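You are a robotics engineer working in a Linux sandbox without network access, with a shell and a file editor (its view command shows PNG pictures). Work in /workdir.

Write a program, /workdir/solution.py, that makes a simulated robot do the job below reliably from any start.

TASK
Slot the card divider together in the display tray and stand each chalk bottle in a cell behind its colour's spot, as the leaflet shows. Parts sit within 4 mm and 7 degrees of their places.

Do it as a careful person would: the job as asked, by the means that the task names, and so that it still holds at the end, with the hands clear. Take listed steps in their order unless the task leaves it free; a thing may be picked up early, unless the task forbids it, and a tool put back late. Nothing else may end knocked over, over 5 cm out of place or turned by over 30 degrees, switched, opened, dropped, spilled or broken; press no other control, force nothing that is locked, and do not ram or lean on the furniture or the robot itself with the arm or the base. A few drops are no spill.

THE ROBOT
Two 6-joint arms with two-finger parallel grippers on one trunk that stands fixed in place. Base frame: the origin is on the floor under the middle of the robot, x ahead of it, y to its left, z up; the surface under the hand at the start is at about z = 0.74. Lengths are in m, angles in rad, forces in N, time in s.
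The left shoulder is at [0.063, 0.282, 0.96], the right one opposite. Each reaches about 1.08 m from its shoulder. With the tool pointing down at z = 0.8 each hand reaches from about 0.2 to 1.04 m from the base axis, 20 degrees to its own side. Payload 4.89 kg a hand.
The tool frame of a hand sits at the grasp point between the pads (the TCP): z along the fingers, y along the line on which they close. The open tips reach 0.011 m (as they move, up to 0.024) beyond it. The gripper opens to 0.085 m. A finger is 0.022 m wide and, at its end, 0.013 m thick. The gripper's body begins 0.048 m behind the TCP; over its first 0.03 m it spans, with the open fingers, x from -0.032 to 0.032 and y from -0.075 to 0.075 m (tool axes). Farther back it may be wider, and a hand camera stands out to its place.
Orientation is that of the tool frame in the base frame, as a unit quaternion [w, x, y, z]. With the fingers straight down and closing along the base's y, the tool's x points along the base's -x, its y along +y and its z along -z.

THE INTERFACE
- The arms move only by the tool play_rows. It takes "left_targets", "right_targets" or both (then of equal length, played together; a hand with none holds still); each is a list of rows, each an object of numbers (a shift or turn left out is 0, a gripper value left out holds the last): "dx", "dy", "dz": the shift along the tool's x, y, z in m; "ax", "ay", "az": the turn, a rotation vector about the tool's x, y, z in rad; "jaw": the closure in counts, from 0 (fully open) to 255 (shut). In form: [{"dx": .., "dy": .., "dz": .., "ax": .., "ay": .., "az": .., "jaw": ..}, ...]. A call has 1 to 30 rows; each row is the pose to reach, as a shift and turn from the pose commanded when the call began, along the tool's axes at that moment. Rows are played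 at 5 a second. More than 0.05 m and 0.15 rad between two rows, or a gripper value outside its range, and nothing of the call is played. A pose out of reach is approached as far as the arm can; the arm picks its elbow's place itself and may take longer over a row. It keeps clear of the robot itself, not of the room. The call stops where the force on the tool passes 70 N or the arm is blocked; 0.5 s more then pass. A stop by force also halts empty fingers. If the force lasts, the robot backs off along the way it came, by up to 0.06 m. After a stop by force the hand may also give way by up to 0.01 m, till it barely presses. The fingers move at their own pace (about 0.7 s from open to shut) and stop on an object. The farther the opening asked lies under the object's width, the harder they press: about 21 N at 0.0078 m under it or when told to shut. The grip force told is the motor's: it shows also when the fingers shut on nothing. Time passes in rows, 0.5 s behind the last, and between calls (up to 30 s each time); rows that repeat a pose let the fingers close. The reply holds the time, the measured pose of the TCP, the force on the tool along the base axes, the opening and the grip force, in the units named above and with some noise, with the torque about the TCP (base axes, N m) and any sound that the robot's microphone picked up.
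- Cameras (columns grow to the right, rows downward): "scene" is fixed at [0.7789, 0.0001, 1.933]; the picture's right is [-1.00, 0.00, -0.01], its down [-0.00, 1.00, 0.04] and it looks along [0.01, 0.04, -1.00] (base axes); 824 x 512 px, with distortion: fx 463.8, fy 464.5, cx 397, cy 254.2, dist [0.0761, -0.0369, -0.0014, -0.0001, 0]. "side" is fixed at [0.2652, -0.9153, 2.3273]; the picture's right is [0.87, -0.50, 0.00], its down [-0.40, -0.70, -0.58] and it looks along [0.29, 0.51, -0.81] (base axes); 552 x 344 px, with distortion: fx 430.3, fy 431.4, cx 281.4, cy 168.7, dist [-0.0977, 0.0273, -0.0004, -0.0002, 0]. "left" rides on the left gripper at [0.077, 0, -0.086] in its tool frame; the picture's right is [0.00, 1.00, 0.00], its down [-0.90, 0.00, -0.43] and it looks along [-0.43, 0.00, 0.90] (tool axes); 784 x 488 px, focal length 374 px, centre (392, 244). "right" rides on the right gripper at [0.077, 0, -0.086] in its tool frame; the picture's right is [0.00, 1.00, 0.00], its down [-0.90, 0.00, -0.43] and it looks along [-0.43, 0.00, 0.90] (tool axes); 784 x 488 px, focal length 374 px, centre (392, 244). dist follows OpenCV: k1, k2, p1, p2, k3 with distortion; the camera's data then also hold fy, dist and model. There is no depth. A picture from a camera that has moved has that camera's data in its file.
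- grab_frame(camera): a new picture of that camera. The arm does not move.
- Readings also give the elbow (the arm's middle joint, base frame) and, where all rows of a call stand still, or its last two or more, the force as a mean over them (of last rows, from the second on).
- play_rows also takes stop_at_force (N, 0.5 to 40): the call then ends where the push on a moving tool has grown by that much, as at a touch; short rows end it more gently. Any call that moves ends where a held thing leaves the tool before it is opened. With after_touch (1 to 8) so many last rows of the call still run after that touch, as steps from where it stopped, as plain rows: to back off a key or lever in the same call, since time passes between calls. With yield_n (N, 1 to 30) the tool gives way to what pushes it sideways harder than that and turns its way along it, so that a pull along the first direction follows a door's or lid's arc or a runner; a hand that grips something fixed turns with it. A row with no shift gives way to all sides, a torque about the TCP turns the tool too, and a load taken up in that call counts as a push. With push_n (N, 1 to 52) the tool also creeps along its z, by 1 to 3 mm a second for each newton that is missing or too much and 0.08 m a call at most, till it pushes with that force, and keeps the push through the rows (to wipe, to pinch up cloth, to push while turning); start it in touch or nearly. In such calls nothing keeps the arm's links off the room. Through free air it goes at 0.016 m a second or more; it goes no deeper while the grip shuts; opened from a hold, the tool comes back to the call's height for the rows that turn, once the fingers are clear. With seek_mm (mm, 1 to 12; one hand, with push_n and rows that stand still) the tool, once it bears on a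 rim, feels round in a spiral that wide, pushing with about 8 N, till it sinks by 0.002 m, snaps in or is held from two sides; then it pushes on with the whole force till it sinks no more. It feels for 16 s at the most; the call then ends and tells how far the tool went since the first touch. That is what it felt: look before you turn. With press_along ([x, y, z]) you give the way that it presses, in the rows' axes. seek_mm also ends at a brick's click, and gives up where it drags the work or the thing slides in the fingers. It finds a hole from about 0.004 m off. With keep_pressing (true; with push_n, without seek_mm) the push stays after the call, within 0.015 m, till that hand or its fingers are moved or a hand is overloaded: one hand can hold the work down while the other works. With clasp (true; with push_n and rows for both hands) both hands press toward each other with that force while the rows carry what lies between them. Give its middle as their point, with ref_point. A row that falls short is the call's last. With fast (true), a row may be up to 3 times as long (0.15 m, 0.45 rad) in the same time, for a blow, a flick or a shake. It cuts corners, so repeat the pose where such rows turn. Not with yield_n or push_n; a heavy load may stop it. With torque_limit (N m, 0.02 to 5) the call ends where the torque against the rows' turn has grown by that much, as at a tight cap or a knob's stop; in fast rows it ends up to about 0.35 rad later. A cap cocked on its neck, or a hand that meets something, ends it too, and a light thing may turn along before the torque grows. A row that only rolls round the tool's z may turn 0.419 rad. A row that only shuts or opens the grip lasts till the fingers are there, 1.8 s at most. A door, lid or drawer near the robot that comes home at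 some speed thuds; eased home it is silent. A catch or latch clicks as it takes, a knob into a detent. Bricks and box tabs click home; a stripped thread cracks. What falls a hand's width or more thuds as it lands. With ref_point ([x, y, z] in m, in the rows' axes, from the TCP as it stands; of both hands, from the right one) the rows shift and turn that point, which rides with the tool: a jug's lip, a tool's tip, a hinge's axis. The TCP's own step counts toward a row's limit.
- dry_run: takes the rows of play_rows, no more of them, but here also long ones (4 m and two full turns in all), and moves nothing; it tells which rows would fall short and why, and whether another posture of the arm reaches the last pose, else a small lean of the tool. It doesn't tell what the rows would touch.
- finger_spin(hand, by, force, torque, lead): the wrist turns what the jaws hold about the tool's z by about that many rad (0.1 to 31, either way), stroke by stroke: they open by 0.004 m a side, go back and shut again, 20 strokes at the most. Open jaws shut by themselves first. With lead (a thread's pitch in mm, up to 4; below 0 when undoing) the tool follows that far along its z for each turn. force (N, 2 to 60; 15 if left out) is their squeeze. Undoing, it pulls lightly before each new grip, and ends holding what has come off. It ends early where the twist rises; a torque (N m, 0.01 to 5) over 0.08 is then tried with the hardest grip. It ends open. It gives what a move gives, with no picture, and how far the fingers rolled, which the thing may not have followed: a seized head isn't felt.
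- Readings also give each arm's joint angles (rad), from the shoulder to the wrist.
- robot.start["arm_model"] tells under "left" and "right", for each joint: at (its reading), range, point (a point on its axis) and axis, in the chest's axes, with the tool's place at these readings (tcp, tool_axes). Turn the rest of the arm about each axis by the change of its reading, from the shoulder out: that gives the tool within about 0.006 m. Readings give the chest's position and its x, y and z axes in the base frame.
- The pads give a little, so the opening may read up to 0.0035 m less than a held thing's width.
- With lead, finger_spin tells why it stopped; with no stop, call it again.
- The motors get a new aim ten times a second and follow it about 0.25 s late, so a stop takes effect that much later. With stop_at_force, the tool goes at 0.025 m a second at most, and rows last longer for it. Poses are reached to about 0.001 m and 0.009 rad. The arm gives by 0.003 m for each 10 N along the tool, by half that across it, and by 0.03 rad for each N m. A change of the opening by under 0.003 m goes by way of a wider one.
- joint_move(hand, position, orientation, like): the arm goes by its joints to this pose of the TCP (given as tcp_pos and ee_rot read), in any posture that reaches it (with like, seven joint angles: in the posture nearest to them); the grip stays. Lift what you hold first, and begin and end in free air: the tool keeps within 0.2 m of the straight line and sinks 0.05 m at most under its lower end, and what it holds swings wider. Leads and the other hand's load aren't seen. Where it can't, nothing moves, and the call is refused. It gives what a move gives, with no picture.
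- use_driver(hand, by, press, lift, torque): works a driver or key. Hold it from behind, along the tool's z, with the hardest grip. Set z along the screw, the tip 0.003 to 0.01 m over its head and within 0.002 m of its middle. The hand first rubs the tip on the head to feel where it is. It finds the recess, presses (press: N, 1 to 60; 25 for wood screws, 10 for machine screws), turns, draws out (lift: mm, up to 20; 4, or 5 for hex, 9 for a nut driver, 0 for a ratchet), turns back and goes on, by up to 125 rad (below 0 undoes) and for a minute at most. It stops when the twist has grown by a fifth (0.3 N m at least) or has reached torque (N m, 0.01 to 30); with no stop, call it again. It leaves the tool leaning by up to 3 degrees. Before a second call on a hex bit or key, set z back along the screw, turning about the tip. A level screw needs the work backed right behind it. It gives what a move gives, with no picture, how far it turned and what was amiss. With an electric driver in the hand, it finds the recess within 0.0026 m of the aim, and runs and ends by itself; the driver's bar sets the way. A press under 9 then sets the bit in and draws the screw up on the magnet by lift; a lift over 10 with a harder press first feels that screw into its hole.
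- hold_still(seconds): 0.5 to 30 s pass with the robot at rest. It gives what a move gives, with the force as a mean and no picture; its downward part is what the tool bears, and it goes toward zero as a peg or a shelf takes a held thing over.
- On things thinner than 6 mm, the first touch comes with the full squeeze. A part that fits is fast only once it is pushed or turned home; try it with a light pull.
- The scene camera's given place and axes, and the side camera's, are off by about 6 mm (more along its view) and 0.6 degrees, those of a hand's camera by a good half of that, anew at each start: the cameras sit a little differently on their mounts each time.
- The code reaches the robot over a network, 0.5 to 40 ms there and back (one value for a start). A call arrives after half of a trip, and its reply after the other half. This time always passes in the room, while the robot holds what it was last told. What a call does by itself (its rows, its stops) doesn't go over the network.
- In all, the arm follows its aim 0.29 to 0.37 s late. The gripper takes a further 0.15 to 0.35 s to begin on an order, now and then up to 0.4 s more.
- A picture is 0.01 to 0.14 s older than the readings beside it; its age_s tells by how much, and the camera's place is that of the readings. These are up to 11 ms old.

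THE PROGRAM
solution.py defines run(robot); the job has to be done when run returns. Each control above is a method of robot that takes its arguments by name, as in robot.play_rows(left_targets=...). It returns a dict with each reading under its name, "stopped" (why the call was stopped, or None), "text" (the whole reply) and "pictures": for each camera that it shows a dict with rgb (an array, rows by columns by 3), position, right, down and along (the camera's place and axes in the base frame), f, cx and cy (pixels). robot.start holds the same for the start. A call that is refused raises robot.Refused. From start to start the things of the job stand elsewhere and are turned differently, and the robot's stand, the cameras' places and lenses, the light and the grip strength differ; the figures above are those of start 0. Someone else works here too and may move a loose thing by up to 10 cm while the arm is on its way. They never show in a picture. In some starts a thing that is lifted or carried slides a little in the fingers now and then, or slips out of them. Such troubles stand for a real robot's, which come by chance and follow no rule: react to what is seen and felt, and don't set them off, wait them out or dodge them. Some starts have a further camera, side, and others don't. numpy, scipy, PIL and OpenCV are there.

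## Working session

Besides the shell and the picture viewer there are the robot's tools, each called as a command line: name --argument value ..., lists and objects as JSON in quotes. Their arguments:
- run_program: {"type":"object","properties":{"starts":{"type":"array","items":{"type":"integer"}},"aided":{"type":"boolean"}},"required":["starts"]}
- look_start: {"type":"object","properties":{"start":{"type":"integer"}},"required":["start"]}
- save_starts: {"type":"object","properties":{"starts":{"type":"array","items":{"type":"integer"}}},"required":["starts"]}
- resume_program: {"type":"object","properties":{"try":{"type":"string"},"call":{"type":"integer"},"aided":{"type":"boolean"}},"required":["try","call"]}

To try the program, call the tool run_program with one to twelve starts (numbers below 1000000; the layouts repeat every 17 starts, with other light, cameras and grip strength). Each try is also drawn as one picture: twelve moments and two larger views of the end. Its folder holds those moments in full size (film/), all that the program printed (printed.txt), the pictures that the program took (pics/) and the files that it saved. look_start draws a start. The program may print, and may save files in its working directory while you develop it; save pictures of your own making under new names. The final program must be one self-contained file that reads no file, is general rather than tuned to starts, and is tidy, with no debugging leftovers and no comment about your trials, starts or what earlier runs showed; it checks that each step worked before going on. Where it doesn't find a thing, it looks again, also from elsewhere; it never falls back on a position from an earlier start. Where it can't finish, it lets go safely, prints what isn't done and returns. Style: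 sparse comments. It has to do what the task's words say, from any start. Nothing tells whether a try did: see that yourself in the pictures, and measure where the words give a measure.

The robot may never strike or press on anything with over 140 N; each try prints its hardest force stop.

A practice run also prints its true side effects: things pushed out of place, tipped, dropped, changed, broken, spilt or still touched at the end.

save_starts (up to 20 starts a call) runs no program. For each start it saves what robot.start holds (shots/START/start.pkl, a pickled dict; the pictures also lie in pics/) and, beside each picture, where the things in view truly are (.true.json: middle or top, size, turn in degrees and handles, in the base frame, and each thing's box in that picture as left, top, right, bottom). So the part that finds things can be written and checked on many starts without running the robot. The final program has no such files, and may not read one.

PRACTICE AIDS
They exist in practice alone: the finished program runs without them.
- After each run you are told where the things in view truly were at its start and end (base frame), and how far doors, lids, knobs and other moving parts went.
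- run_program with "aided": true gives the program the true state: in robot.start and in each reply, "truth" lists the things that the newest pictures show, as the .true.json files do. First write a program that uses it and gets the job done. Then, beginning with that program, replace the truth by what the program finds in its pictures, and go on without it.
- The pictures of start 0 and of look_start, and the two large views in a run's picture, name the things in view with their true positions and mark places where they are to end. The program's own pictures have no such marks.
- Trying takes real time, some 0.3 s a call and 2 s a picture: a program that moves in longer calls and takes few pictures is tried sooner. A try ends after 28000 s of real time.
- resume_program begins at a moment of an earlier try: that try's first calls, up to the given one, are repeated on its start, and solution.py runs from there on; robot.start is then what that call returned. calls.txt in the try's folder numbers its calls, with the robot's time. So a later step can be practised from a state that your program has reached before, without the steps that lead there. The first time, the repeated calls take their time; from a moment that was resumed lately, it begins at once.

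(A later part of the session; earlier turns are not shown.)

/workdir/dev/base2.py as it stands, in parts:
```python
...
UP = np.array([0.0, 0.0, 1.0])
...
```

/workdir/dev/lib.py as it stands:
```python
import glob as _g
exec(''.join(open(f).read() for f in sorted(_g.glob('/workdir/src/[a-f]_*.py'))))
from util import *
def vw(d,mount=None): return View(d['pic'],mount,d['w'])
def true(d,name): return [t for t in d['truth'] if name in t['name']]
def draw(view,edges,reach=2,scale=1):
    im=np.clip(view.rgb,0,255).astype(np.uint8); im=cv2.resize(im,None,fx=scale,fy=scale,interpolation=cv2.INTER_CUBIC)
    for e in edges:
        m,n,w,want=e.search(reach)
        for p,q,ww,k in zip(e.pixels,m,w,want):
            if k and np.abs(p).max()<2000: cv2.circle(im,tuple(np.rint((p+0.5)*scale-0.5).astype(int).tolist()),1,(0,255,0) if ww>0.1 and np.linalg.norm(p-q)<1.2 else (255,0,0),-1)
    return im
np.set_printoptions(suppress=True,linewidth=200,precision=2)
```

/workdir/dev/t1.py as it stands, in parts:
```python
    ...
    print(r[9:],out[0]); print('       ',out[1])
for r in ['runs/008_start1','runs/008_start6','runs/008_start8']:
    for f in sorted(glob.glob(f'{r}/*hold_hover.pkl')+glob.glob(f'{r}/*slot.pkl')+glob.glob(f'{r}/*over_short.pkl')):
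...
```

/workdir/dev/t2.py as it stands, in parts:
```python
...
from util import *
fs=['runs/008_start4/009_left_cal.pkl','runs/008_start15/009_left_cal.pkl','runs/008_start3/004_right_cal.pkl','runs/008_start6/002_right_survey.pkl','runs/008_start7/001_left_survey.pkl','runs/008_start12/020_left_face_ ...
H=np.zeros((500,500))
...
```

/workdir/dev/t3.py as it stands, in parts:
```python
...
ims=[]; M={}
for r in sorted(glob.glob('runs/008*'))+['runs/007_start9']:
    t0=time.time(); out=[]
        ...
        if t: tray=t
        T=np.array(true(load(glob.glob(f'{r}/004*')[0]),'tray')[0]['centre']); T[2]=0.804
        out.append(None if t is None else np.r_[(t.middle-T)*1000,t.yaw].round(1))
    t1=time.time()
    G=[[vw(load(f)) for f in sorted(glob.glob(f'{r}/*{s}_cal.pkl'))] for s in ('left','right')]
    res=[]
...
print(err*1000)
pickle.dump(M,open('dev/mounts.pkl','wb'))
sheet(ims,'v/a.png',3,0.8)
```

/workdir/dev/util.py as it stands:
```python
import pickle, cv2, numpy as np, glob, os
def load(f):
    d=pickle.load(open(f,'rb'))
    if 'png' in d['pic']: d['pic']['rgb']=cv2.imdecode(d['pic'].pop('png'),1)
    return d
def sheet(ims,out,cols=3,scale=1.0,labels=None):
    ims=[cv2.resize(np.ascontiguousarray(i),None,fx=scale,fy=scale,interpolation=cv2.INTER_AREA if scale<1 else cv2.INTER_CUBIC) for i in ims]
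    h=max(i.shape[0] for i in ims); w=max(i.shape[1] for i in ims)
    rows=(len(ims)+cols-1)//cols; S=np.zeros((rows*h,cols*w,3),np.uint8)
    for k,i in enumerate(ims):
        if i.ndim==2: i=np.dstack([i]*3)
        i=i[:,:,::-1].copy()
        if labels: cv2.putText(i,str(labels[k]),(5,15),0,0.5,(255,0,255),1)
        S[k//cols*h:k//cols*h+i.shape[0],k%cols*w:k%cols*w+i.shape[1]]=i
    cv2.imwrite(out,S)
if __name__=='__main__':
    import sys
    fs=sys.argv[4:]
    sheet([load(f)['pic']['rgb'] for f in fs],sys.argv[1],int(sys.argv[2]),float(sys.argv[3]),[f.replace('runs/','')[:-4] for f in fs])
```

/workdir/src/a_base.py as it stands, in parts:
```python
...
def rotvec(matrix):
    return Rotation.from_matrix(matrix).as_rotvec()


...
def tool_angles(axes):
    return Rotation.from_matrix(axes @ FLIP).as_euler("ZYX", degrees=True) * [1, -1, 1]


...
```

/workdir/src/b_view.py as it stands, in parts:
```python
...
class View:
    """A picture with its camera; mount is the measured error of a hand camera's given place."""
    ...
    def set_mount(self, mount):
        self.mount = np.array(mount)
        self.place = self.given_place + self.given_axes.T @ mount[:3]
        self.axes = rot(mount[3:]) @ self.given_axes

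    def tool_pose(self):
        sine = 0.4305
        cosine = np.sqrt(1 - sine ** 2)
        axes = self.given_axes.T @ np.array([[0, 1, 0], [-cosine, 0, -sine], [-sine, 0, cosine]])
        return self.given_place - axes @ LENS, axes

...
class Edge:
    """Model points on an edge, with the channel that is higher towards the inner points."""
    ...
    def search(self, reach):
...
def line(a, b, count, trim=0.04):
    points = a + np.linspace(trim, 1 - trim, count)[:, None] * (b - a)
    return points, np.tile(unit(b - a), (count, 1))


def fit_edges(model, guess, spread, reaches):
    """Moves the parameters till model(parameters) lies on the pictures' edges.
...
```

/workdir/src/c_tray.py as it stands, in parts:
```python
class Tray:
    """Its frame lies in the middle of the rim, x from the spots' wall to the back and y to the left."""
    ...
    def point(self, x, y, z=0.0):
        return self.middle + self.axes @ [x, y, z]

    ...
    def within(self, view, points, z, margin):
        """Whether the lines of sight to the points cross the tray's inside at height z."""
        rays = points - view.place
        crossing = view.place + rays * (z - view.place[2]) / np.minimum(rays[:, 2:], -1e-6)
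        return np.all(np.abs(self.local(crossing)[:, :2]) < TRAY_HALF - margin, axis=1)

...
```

View /workdir/start0/pics/000_scene.png

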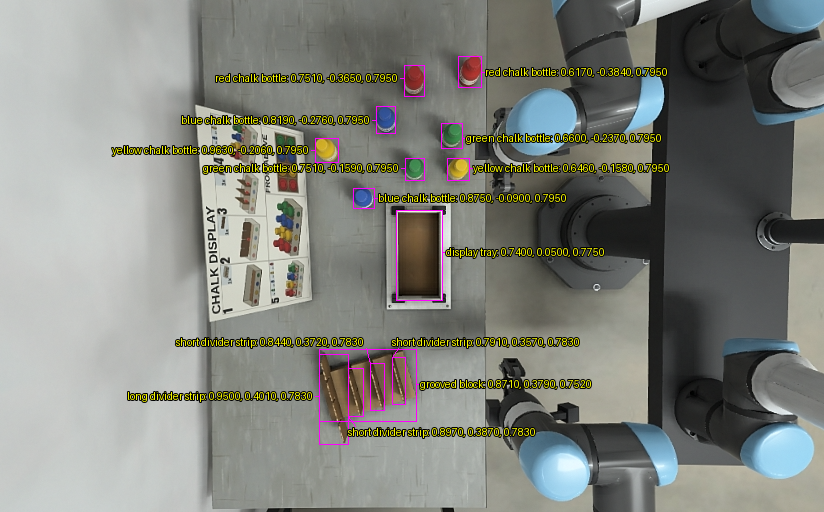

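View /workdir/v/a.png

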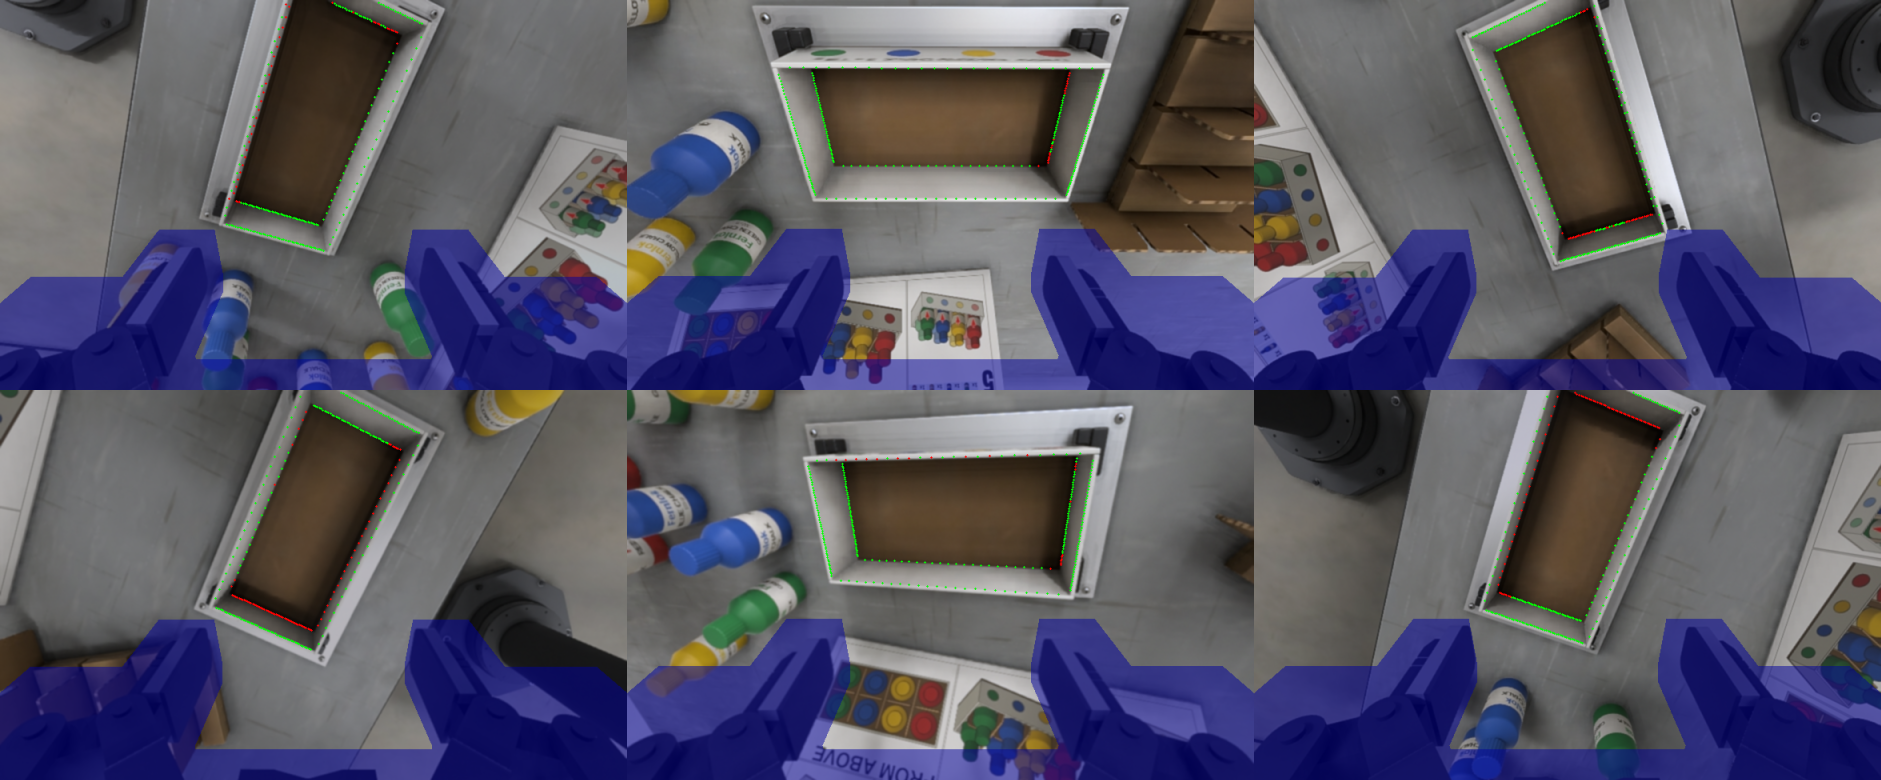

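```bash
cd /workdir; cat > dev/t4.py <<'EOF'
import sys,time; sys.path.insert(0,'dev')
from lib import *
def edges(view,x,dims,use):
    hx,hy,depth,wall,fx,fy=dims
    t=Tray(*x)
    def cor(z,gx,gy): return np.array([t.point(i*gx,j*gy,z) for i,j in ((1,1),(1,-1),(-1,-1),(-1,1))])
    top,bottom,outer=cor(0,hx,hy),cor(-depth,fx,fy),cor(0,hx+wall,hy+wall)
    E=[]
    for i in range(4):
        n=48 if i%2==1 else 24
        n=int(np.linalg.norm(top[i]-top[i-1])/0.004*0+ (48 if abs((top[i]-top[i-1])@t.axes[:,1])>0.15 else 24))
        if 'f' in use:
            p,tg=line(bottom[i],bottom[i-1],n,0.08); mid=(top[i]+top[i-1])/2
            E.append(Edge(view,p,tg,p+UP*0.01,'light',t.within(view,p+UP*0.004,t.middle[2],0.002)&t.within(view,p,t.middle[2],0.002)))
        if 'i' in use:
            p,tg=line(top[i],top[i-1],n); E.append(Edge(view,p,tg,outer[i],'light'))
        if 'o' in use:
            p,tg=line(outer[i],outer[i-1],n); E.append(Edge(view,p,tg,top[i],'light'))
    return E
M=pickle.load(open('dev/mounts.pkl','rb'))
D0=np.array([0.052,0.105,0.054,0.003,0.052,0.105])
for r in sorted(glob.glob('runs/008*'))+['runs/007_start9']:
    G=[[vw(load(f),M[r][s]) for f in sorted(glob.glob(f'{r}/*{s}_cal.pkl'))] for s in ('left','right')]
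    T=np.array(true(load(glob.glob(f'{r}/004*')[0]),'tray')[0]['centre']); T[2]=0.804
    def model(x):
        E=[]
        for k,g in enumerate(G):
            for v in g:
                v.set_mount(x[4+6*k:10+6*k]); E+=edges(v,x[:4],x[16:],'fio')
        return E
    g=np.r_[M[r]['tray'],M[r]['left'],M[r]['right'],D0]
    x,err,ag=fit_edges(model,g,[0.01,0.01,0.003,2]+([0.004]*3+[0.008]*3)*2+[0.002]*6,(4,3,2,2))
    print(r[9:],((x[:3]-T)*1000).round(2),'%.2f'%x[3],x[16:]*1000,'%.2f'%ag)
print(err*1000)
sheet([draw(v,edges(v,x[:4],x[16:],'fio'),2,1) for v in G[0][:4]],'v/a.png',2,1)
EOF
python3 dev/t4.py; python3 - <<'EOF'
import sys; sys.path.insert(0,'/workdir/dev')
from util import *
d=load('/workdir/runs/008_start1/004_right_cal.pkl'); print(d['truth'][:3]); print({k:v for k,v in d['pic'].items() if k!='rgb'})
EOF
```

```text
start1 [-0.13  0.19  1.43] -0.18 [ 51.74 105.03  52.2    3.2   51.26 104.51] 0.91
start10 [-0.65 -0.7  -1.73] -0.01 [ 51.84 105.18  52.04   3.38  51.48 104.71] 0.95
start11 [ 0.33 -0.21 -0.52] -0.59 [ 51.8  104.97  52.05   3.36  51.46 104.59] 0.92
start12 [-0.78  0.11  0.16] -0.25 [ 51.74 105.22  52.13   3.51  51.52 104.75] 0.90
start15 [-1.32 -0.07 -0.67] -0.24 [ 51.68 105.01  52.55   3.52  51.48 104.72] 0.90
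start2 [-0.9  -0.17 -1.62] -0.44 [ 52.37 106.04  52.47   3.21  52.   105.6 ] 0.88
start3 [-0.69  0.45  1.82] -0.84 [ 51.57 104.67  52.61   3.25  51.46 104.47] 0.94
start4 [-0.25  0.08  0.72] 0.12 [ 51.7  104.85  51.84   3.28  51.47 104.4 ] 0.94
start5 [ 0.76  0.03 -0.31] -0.22 [ 51.74 104.9   52.46   3.28  51.48 104.63] 0.87
start6 [-0.6  -0.01 -0.42] -0.13 [ 51.61 104.8   52.2    3.3   51.34 104.42] 0.88
start7 [-0.97 -0.32 -0.5 ] 0.22 [ 51.82 105.39  51.76   3.15  51.4  104.59] 0.92
start8 [0.32 0.92 1.37] -0.01 [ 51.8  105.18  52.49   3.31  51.58 104.81] 0.94
start9 [-0.01 -0.4   1.64] 0.17 [ 51.1  103.64  51.94   3.19  50.95 103.44] 0.94
[ 0.04  0.03  0.2  59.04  0.29  0.27  0.24  0.99  1.04  1.01  0.26  0.24  0.25  0.82  1.    0.98  0.08  0.15  0.24  0.03  0.09  0.16]
[{'name': 'long divider strip', 'centre': [0.804, 0.282, 0.783], 'size': [0.207, 0.003, 0.07], 'yaw': -70.0, 'tilt': 0, 'foot_top_z': [0.748, 0.818]}, {'name': 'short divider strip', 'centre': [0.649, 0.226, 0.783], 'size': [0.101, 0.003, 0.07], 'yaw': -70.0, 'tilt': 0, 'foot_top_z': [0.748, 0.818]}, {'name': 'short divider strip', 'centre': [0.701, 0.245, 0.783], 'size': [0.101, 0.003, 0.07], 'yaw': -70.0, 'tilt': 0, 'foot_top_z': [0.748, 0.818]}]
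{'position': array([ 0.6483, -0.0989,  1.0053]), 'right': array([-3.0e-04,  1.0e+00, -5.9e-03]), 'down': array([0.814 , 0.0036, 0.5809]), 'along': array([ 0.5809, -0.0047, -0.8139]), 'f': 374.4, 'cx': 392.0, 'cy': 244.0, 'age_s': 0.043}
```

```bash
cd /workdir; python3 - <<'EOF'
import json,glob
for i in range(17):
    s=set()
    for f in glob.glob(f'shots/{i}/pics/*.true.json'):
        j=json.load(open(f)); j=j if isinstance(j,list) else j.get('things',j)
        for t in j:
            if 'tray' in t['name']: s.add((tuple(t['centre']),t['yaw'],tuple(t['size'])))
    print(i,s)
EOF
cat > dev/t4b.py <<'EOF'
exec(open('dev/t4.py').read().split("M=pickle")[0])
M=pickle.load(open('dev/mounts.pkl','rb'))
D0=np.array([0.0517,0.105,0.0522,0.0033,0.0514,0.1046])
for r in sorted(glob.glob('runs/008*'))+['runs/007_start9']:
    G=[[vw(load(f),M[r][s]) for f in sorted(glob.glob(f'{r}/*{s}_cal.pkl'))] for s in ('left','right')]
    T=np.array(true(load(glob.glob(f'{r}/004*')[0]),'tray')[0]['centre']); T[2]=0.804
    out=[]
    for g,s in zip(G,('left','right')):
      for free in (1e-6,0.01):
        def model(x):
            E=[]
            for v in g:
                v.set_mount(x[4:10]); v.focal=np.ones(2)*374.4*(1+x[10]); E+=edges(v,x[:4],D0,'fio')
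            return E
        x,err,ag=fit_edges(model,np.r_[M[r]['tray'],M[r][s],0],[0.01,0.01,0.003,2]+[0.004]*3+[0.008]*3+[free],(4,3,2,2))
        E=model(x); S=[e.search(2) for e in E]; mis=np.concatenate([np.sum((e.pixels-q[0])*q[1],1)[q[2]>0.5] for e,q in zip(E,S)])
        out.append('%s %5.2f f%5.1f r%.2f|'%(((x[:3]-T)*1000).round(1),x[3],x[10]*1000,np.median(np.abs(mis))))
    print(r[9:],*out)
print(err*1000)
EOF
python3 dev/t4b.py
```

```text
0 {((0.74, 0.05, 0.775), -90.0, (0.216, 0.11, 0.058))}
1 {((0.74, -0.1, 0.775), -90.0, (0.216, 0.11, 0.058))}
2 {((0.79, 0.0, 0.775), -90.0, (0.216, 0.11, 0.058))}
3 {((0.79, -0.1, 0.775), -90.0, (0.216, 0.11, 0.058))}
4 {((0.74, -0.15, 0.775), -90.0, (0.216, 0.11, 0.058))}
5 {((0.74, -0.1, 0.775), -90.0, (0.216, 0.11, 0.058))}
6 {((0.74, 0.0, 0.775), -90.0, (0.216, 0.11, 0.058))}
7 {((0.74, -0.1, 0.775), -90.0, (0.216, 0.11, 0.058))}
8 {((0.84, -0.1, 0.775), -90.0, (0.216, 0.11, 0.058))}
9 {((0.84, 0.05, 0.775), -90.0, (0.216, 0.11, 0.058))}
10 {((0.79, 0.05, 0.775), -90.0, (0.216, 0.11, 0.058))}
11 {((0.79, -0.1, 0.775), -90.0, (0.216, 0.11, 0.058))}
12 {((0.79, -0.05, 0.775), -90.0, (0.216, 0.11, 0.058))}
13 {((0.74, -0.05, 0.775), -90.0, (0.216, 0.11, 0.058))}
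14 {((0.74, -0.05, 0.775), -90.0, (0.216, 0.11, 0.058))}
15 {((0.74, -0.15, 0.775), -90.0, (0.216, 0.11, 0.058))}
16 {((0.74, -0.1, 0.775), -90.0, (0.216, 0.11, 0.058))}
start1 [0.2 0.1 0.7]  0.15 f -0.0 r0.22| [0.2 0.1 0.9]  0.14 f -4.2 r0.21| [-0.7  0.5  0.3] -0.26 f -0.0 r0.19| [-0.7  0.5  0.4] -0.27 f -2.0 r0.19|
start10 [-0.8 -0.3 -0.4]  0.43 f -0.0 r0.21| [-0.8 -0.4 -0.4]  0.40 f -4.3 r0.21| [-0.5 -1.  -1.4] -0.26 f  0.0 r0.14| [-0.5 -1.  -1.4] -0.26 f  0.5 r0.14|
start11 [ 0.2 -0.5 -0.5] -0.16 f -0.0 r0.15| [ 0.2 -0.5 -0.5] -0.18 f -1.4 r0.14| [ 0.4  0.2 -0.6] -0.01 f -0.0 r0.18| [ 0.4  0.2 -0.5]  0.01 f -3.7 r0.17|
start12 [-0.3  0.3 -0.3] -0.15 f -0.0 r0.17| [-0.3  0.3 -0.3] -0.16 f -2.2 r0.17| [-1.1  0.1 -0.1]  0.07 f  0.0 r0.17| [-1.1  0.1 -0.1]  0.07 f  0.4 r0.17|
start15 [-0.8  0.3 -1.1] -0.28 f -0.0 r0.20| [-0.8  0.3 -1.1] -0.27 f -2.4 r0.19| [-1.5 -0.3 -0.4] -0.08 f -0.0 r0.16| [-1.5 -0.3 -0.4] -0.08 f -0.2 r0.16|
start2 [-0.7  0.6 -0.2] -0.22 f  0.0 r0.17| [-0.7  0.6 -0.2] -0.22 f  0.9 r0.17| [-1.  -0.3 -0.9] -0.80 f  0.0 r0.14| [-1.  -0.3 -1. ] -0.81 f  1.4 r0.14|
start3 [ 0.1  0.2 -0.7] -0.31 f -0.0 r0.17| [ 0.1  0.2 -0.7] -0.32 f -0.3 r0.17| [-1.   0.5 -0.6] -0.65 f  0.0 r0.17| [-1.   0.5 -0.7] -0.67 f  4.8 r0.15|
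start4 [0.1 0.2 0.6]  0.33 f -0.0 r0.19| [0.1 0.2 0.6]  0.31 f -1.2 r0.19| [-0.5  0.1  0.2] -0.04 f  0.0 r0.19| [-0.5  0.1  0.2] -0.04 f  0.6 r0.18|
start5 [ 0.  -0.5 -0.3] -0.10 f -0.0 r0.15| [ 0.  -0.5 -0.3] -0.08 f -2.2 r0.15| [1.  0.1 0.1] -0.35 f -0.0 r0.18| [0.9 0.1 0.1] -0.33 f -3.9 r0.17|
start6 [ 0.1  0.3 -0.4] -0.30 f  0.0 r0.19| [ 0.1  0.3 -0.4] -0.30 f  1.6 r0.19| [-0.9 -0.   0.1]  0.42 f -0.0 r0.16| [-0.9 -0.   0.1]  0.44 f -0.9 r0.16|
start7 [-1.   0.1  0.5]  0.02 f -0.0 r0.20| [-1.   0.1  0.6] -0.02 f -3.8 r0.20| [-0.8 -1.  -0.4] -0.19 f  0.0 r0.18| [-0.8 -1.  -0.4] -0.19 f  0.7 r0.18|
start8 [0.5 0.5 0.6] -0.07 f -0.0 r0.16| [0.5 0.6 0.7] -0.15 f -4.8 r0.15| [ 0.4  1.3 -1.3]  0.05 f  0.0 r0.14| [ 0.4  1.3 -1.3]  0.03 f  2.5 r0.14|
start9 [-0.1 -0.9 -0.3] -0.09 f  0.0 r0.18| [-0.1 -0.9 -0.4] -0.09 f  0.8 r0.17| [ 0.5 -0.1 -1. ]  0.10 f  0.0 r0.19| [ 0.5 -0.1 -1.1]  0.11 f  5.8 r0.18|
[ 0.05  0.04  0.25 78.29  0.25  0.26  0.51  0.78  0.97  1.23  2.06]
```

```bash
cd /workdir; cat > dev/t4c.py <<'EOF'
exec(open('dev/t4.py').read().split("M=pickle")[0])
M=pickle.load(open('dev/mounts.pkl','rb'))
D0=np.array([0.0517,0.105,0.0522,0.0033,0.0514,0.1046])
for r in ['runs/008_start2','runs/008_start8','runs/008_start15']:
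  for s in ('left','right'):
    ds=[load(f) for f in sorted(glob.glob(f'{r}/*{s}_cal.pkl'))]
    g=[vw(d,M[r][s]) for d in ds]
    T=np.array(true(load(glob.glob(f'{r}/004*')[0]),'tray')[0]['centre']); T[2]=0.804
    def model(x):
        E=[]
        for v in g:
            v.set_mount(x[4:10]); E+=edges(v,x[:4],D0,'fio')
        return E
    x,err,ag=fit_edges(model,np.r_[M[r]['tray'],M[r][s]],[0.01,0.01,0.003,2]+[0.004]*3+[0.008]*3,(4,3,2,2)); model(x)
    print(r,s,(x[:3]-T)*1000,x[3],x[4:]*1000)
    for d,v in zip(ds,g):
        y,_,ag=fit_edges(lambda t:edges(v,t,D0,'fio'),x[:4],[0.01,0.01,0.003,2],(3,2,2))
        p,R=v.tool_pose()
        print('   ',(y[:3]-x[:3])*1000,'%.2f'%(y[3]-x[3]),'moved',(p-d['p'])*1000,rotvec(R@d['R'].T)*1000,d['pic']['age_s'],tool_angles(R))
EOF
python3 dev/t4c.py
```

```text
runs/008_start2 left [-0.72  0.65 -0.24] -0.21744997413693395 [ 3.99  1.96  0.69 -0.42 -0.28 -9.04]
    [ 0.01  0.13 -0.08] -0.01 moved [-0.27  0.38  0.45] [0.55 0.04 0.43] 0.023 [-69.29  -5.04   6.04]
    [-0.01 -0.01 -0.04] -0.02 moved [-0.24  0.59  0.4 ] [ 1.57  2.39 -0.23] 0.018 [-0.03 10.08  0.09]
    [-0.08  0.02  0.14] 0.04 moved [-0.35  0.86  0.48] [1.76 0.12 1.01] 0.041 [ 70.13 -10.06   0.15]
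    [-0.02 -0.01  0.19] 0.02 moved [-0.7   0.31  0.64] [ 2.2   0.28 -1.07] 0.046 [-115.07  -14.96   -0.28]
    [ 0.1  -0.15 -0.12] -0.02 moved [-0.08  0.2   0.36] [-0.34  1.5  -1.28] 0.03 [-1.12 -4.97 -5.57]
runs/008_start2 right [-0.96 -0.32 -0.94] -0.8039327307254387 [-4.44  2.62 -1.07  7.24  3.78 -7.81]
    [ 0.06  0.05 -0.08] -0.02 moved [-0.48 -0.41 -0.06] [1.32 1.19 0.14] 0.023 [-70.14 -10.18  -0.25]
    [ 0.04 -0.03 -0.08] -0.01 moved [-0.71 -0.42 -0.02] [1.51 0.79 0.2 ] 0.022 [ 0.13  9.94 -0.15]
    [ 0.01 -0.16  0.26] 0.02 moved [-0.56 -0.44  0.09] [ 0.98  0.79 -1.21] 0.041 [69.26 -4.69 -6.16]
    [-0.06  0.1  -0.02] -0.01 moved [-0.95 -0.15 -0.2 ] [0.86 2.5  0.17] 0.051 [114.84 -14.79   0.14]
    [-0.06  0.   -0.01] 0.03 moved [-0.36 -0.43 -0.01] [ 2.64  0.38 -0.32] 0.025 [ 1.39 -5.12  5.61]
runs/008_start8 left [0.49 0.53 0.6 ] -0.06500072871585993 [ 0.1   1.16  0.79 -3.48  4.2   4.13]
    [ 0.21  0.69 -0.22] -0.01 moved [0.57 0.14 0.51] [ 3.24 -1.23  0.6 ] 0.108 [-69.68   7.1   16.8 ]
    [-0.13 -0.06  0.33] -0.02 moved [ 0.83 -0.24  0.92] [ 1.16  0.09 -0.58] 0.096 [ 0.94 17.12 -3.44]
    [ 0.05  0.06 -0.09] 0.05 moved [0.77 0.32 0.5 ] [ 0.77 -1.67  0.71] 0.111 [ 68.48 -10.7   -8.35]
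    [ 0.02 -0.05 -0.15] 0.04 moved [ 0.47 -0.2   0.55] [ 0.49 -1.51 -1.18] 0.121 [-110.82  -14.48   16.35]
    [-0.02 -0.01 -0.22] -0.06 moved [ 0.74 -0.12  0.51] [-0.06 -1.65  0.64] 0.123 [ -1.32   9.37 -13.14]
runs/008_start8 right [ 0.37  1.28 -1.28] 0.0469796585138262 [ 0.27 -0.08  3.46  4.13  4.17  0.42]
    [-0.02 -0.05  0.11] 0.01 moved [0.21 0.62 0.12] [ 0.98 -0.27  0.67] 0.127 [-70.16  -9.82   0.18]
    [ 0.04 -0.07 -0.09] -0.06 moved [-0.06  0.89  0.06] [1.41 0.3  1.13] 0.129 [-0.07  9.74  0.21]
    [-0.11  0.09 -0.02] 0.04 moved [0.33 1.1  0.24] [ 0.31 -0.25 -0.03] 0.097 [69.1  -5.24 -6.83]
    [ 0.14  0.02 -0.18] 0.01 moved [0.3  0.94 0.05] [ 0.72 -0.98 -0.95] 0.098 [115.34 -14.84   0.2 ]
    [-0.03  0.07  0.09] 0.03 moved [ 0.27  0.74 -0.05] [ 2.2  -0.5   1.24] 0.123 [0.82 3.51 5.38]
runs/008_start15 left [-0.76  0.35 -1.09] -0.28246266715986806 [ 0.93 -1.98 -1.77 -1.12 -3.81 -2.83]
    [-0.18  0.02 -0.11] 0.06 moved [-0.45  0.39  0.86] [ 0.76  2.42 -1.34] 0.028 [-69.44   2.55   9.8 ]
    [-0.08 -0.02 -0.02] 0.01 moved [-0.11  0.7   0.46] [ 1.8   2.15 -1.28] 0.03 [-0.22  9.86  0.23]
    [-0.05  0.03  0.19] 0.01 moved [-0.08  0.55  0.85] [ 0.42  1.1  -0.49] 0.045 [ 69.81 -10.08   0.25]
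    [0.01 0.01 0.09] -0.04 moved [-0.36  0.14  0.62] [-0.21  0.72 -1.08] 0.029 [-112.69  -14.07    7.73]
    [ 0.25 -0.02 -0.2 ] 0.07 moved [0.09 0.75 0.24] [-0.29  1.07 -0.79] 0.049 [ -2.05   0.62 -12.41]
runs/008_start15 right [-1.48 -0.26 -0.41] -0.08234654212859725 [ 1.03 -1.5  -2.75  3.37 -3.31 -2.12]
    [-0.09  0.01  0.15] -0.01 moved [-0.86 -0.19  0.05] [ 1.21  1.09 -0.61] 0.047 [-70.27 -10.08  -0.19]
    [-0.02 -0.01 -0.01] -0.01 moved [-0.55  0.02 -0.15] [-0.05  1.98 -1.06] 0.048 [-0.08  9.98  0.23]
    [-0.13  0.12  0.06] -0.00 moved [-0.75  0.08 -0.09] [ 1.44  2.39 -0.45] 0.03 [69.89 -9.83  0.06]
    [ 0.09 -0.06 -0.04] -0.03 moved [-0.86 -0.15 -0.23] [ 0.1   2.64 -0.64] 0.048 [115.13 -14.81   0.21]
    [ 0.08 -0.01  0.01] 0.01 moved [-0.66  0.1  -0.39] [-1.47  1.87 -0.51] 0.048 [  0.58 -12.39   1.48]
```

```bash
cd /workdir; cat > dev/t4d.py <<'EOF'
exec(open('dev/t4.py').read().split("M=pickle")[0])
M=pickle.load(open('dev/mounts.pkl','rb'))
D0=np.array([0.0517,0.105,0.0522,0.0033,0.0514,0.1046])
rows=[]
for r in sorted(glob.glob('runs/008*'))+['runs/007_start9']:
  for s in ('left','right'):
    ds=[load(f) for f in sorted(glob.glob(f'{r}/*{s}_cal.pkl'))]
    al=[load(f) for f in sorted(glob.glob(f'{r}/*_{s}_*.pkl'))][:25]
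    mv=np.array([np.r_[(v.tool_pose()[0]-d['p']),rotvec(v.tool_pose()[1]@d['R'].T)] for d in al for v in [View(dict(d['pic'],rgb=d['pic']['rgb'][:8,:8]))]])*1000
    g=[vw(d,M[r][s]) for d in ds]
    T=np.array(true(load(glob.glob(f'{r}/004*')[0]),'tray')[0]['centre']); T[2]=0.804
    def model(x):
        E=[]
        for v in g:
            v.set_mount(x[4:10]); E+=edges(v,x[:4],D0,'fio')
        return E
    x,err,ag=fit_edges(model,np.r_[M[r]['tray'],M[r][s]],[0.01,0.01,0.003,2]+[0.004]*3+[0.008]*3,(4,3,2,2)); model(x)
    print(r[9:],s,(x[:3]-T)*1000,'%.2f'%x[3],'moved',np.median(mv,0),'sd',mv.std(0))
    rows.append(np.r_[(x[:3]-T)*1000,np.median(mv,0)])
rows=np.array(rows)
for k in range(3): print(np.polyfit(rows[:,3+k],rows[:,k],1),rows[:,k].std(),(rows[:,k]-rows[:,3+k]).std(),(rows[:,k]-rows[:,3+k]).mean())
EOF
python3 dev/t4d.py
```

```text
start1 left [0.2  0.06 0.74] 0.15 moved [ 0.62  0.06  0.7  -0.35  0.45 -0.37] sd [0.2  0.24 0.15 0.58 0.66 0.62]
start1 right [-0.68  0.53  0.32] -0.26 moved [-0.18  0.78 -0.07  0.24  0.45 -1.21] sd [0.15 0.14 0.06 0.64 0.72 0.83]
start10 left [-0.81 -0.35 -0.36] 0.43 moved [-0.38  0.02  0.63 -0.64  0.72  0.97] sd [0.17 0.18 0.17 0.8  0.73 0.71]
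start10 right [-0.48 -0.97 -1.38] -0.26 moved [-0.18 -0.73 -0.07 -0.57  0.86  0.54] sd [0.18 0.17 0.16 0.86 0.53 0.86]
start11 left [ 0.25 -0.52 -0.5 ] -0.16 moved [ 0.37 -0.38  0.49  0.59 -0.24  0.2 ] sd [0.17 0.24 0.13 0.77 0.79 0.75]
start11 right [ 0.37  0.21 -0.57] -0.01 moved [ 0.63  0.44  0.11  0.24 -0.31 -0.3 ] sd [0.16 0.15 0.15 0.7  0.74 0.65]
start12 left [-0.26  0.27 -0.3 ] -0.15 moved [ 0.12  0.3   0.53  0.1   0.97 -0.28] sd [0.19 0.19 0.14 0.81 0.6  0.69]
start12 right [-1.1   0.07 -0.12] 0.07 moved [-0.56  0.23  0.06  0.22  0.67 -0.17] sd [0.2  0.16 0.14 0.75 0.76 0.8 ]
start15 left [-0.76  0.35 -1.09] -0.28 moved [-0.15  0.44  0.68  0.13  2.2  -0.83] sd [0.18 0.17 0.21 0.8  0.66 0.88]
start15 right [-1.48 -0.26 -0.41] -0.08 moved [-0.78 -0.15 -0.13  0.57  1.93 -0.47] sd [0.14 0.18 0.16 0.84 0.74 0.6 ]
start2 left [-0.72  0.65 -0.24] -0.22 moved [-0.32  0.54  0.57  1.42  1.04 -0.4 ] sd [0.25 0.17 0.12 0.82 0.88 0.77]
start2 right [-0.96 -0.32 -0.94] -0.80 moved [-0.53 -0.41 -0.05  1.03  1.19 -0.04] sd [0.14 0.15 0.15 0.77 0.72 0.7 ]
start3 left [ 0.07  0.19 -0.69] -0.31 moved [ 0.34  0.31  0.56  0.27  1.12 -0.87] sd [0.15 0.18 0.19 0.82 0.71 0.59]
start3 right [-0.98  0.53 -0.62] -0.65 moved [-0.39  0.53 -0.04  0.56  1.08 -0.62] sd [0.17 0.22 0.15 0.73 0.72 0.74]
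start4 left [0.07 0.16 0.6 ] 0.33 moved [ 0.39  0.23  0.6  -0.5  -0.45  0.76] sd [0.19 0.19 0.17 0.71 0.69 0.66]
start4 right [-0.52  0.12  0.19] -0.04 moved [-0.37  0.35 -0.03 -0.7  -0.34 -0.  ] sd [0.16 0.21 0.18 0.66 0.75 0.84]
start5 left [ 0.04 -0.46 -0.29] -0.10 moved [-0.05 -0.68  0.75  0.06 -1.25 -0.9 ] sd [0.22 0.17 0.18 0.69 0.59 0.88]
start5 right [0.95 0.1  0.06] -0.35 moved [ 1.05 -0.23  0.13  0.01 -0.88 -0.72] sd [0.13 0.18 0.17 0.73 0.88 0.77]
start6 left [ 0.09  0.32 -0.37] -0.30 moved [ 0.3   0.27  0.59  0.12 -0.32 -0.98] sd [0.22 0.19 0.18 0.77 0.77 0.83]
start6 right [-0.94 -0.03  0.07] 0.42 moved [-0.53  0.26  0.01  0.01  0.09 -0.63] sd [0.11 0.18 0.15 0.39 0.85 1.08]
start7 left [-1.01  0.1   0.54] 0.02 moved [-0.65  0.12  0.72 -0.9   0.44 -1.1 ] sd [0.22 0.17 0.13 0.83 0.71 0.45]
start7 right [-0.83 -0.99 -0.42] -0.19 moved [-0.28 -0.92 -0.03 -1.17  0.57 -0.95] sd [0.16 0.16 0.2  0.77 0.81 0.77]
start8 left [0.49 0.53 0.6 ] -0.07 moved [ 0.72 -0.08  0.62  1.16 -0.76  0.08] sd [0.14 0.21 0.18 0.79 0.79 0.52]
start8 right [ 0.37  1.28 -1.28] 0.05 moved [ 0.27  0.89  0.08  0.98 -0.5   0.39] sd [0.14 0.16 0.08 0.55 0.55 0.73]
start9 left [-0.1  -0.91 -0.35] -0.09 moved [ 0.12 -0.52  0.6   0.27  0.99 -0.02] sd [0.19 0.19 0.18 0.64 0.65 0.68]
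start9 right [ 0.52 -0.11 -1.04] 0.10 moved [ 0.81  0.24 -0.1   0.3   1.16  0.  ] sd [0.18 0.19 0.14 0.77 0.73 0.74]
[ 1.21 -0.33] 0.6161958991058809 0.19419237287417399 -0.3312684667937831
[ 1.01 -0.05] 0.5132751851222831 0.23522400700573198 -0.05278799880570305
[ 0.6  -0.49] 0.5694120471175285 0.5504908188074789 -0.6072024163518025
```

```bash
cd /workdir; ls runs/008_start2 | tr '\n' ' ' | cut -c1-1200; r=runs/008_start2; python3 dev/util.py v/a.png 2 1.0 $r/013* $r/014* $r/020* $r/021* $r/019* $r/025*
```

```text
001_left_survey.pkl 002_right_survey.pkl 003_right_cal.pkl 004_right_cal.pkl 005_right_cal.pkl 006_right_cal.pkl 007_right_cal.pkl 008_left_cal.pkl 009_left_cal.pkl 010_left_cal.pkl 011_left_cal.pkl 012_left_cal.pkl 013_left_face_long.pkl 014_left_hover_long.pkl 015_left_gripped_long.pkl 016_left_lifted_long.pkl 017_left_over_long.pkl 018_right_hold_hover.pkl 019_left_slot.pkl 020_left_face_short.pkl 021_left_hover_short.pkl 022_left_gripped_short.pkl 023_left_lifted_short.pkl 024_left_over_short.pkl 025_left_divider.pkl 026_left_face_short.pkl 027_left_hover_short.pkl 028_left_gripped_short.pkl 029_left_lifted_short.pkl 030_left_over_short.pkl 031_left_divider.pkl 032_left_face_short.pkl 033_left_hover_short.pkl 034_left_gripped_short.pkl 035_left_lifted_short.pkl 036_left_over_short.pkl 037_left_divider.pkl 038_right_survey.pkl 039_right_hover_red.pkl 040_right_gripped_red.pkl 041_right_over_red.pkl 042_right_hover_yellow.pkl 043_right_over_yellow.pkl 044_right_hover_blue.pkl 045_right_over_blue.pkl 046_right_hover_green.pkl 047_right_over_green.pkl 048_right_survey.pkl 049_right_hover_red.pkl 050_right_gripped_red.pkl 051_right_over_red.pkl 052_right_hover_yellow.pkl 053_right_o
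```

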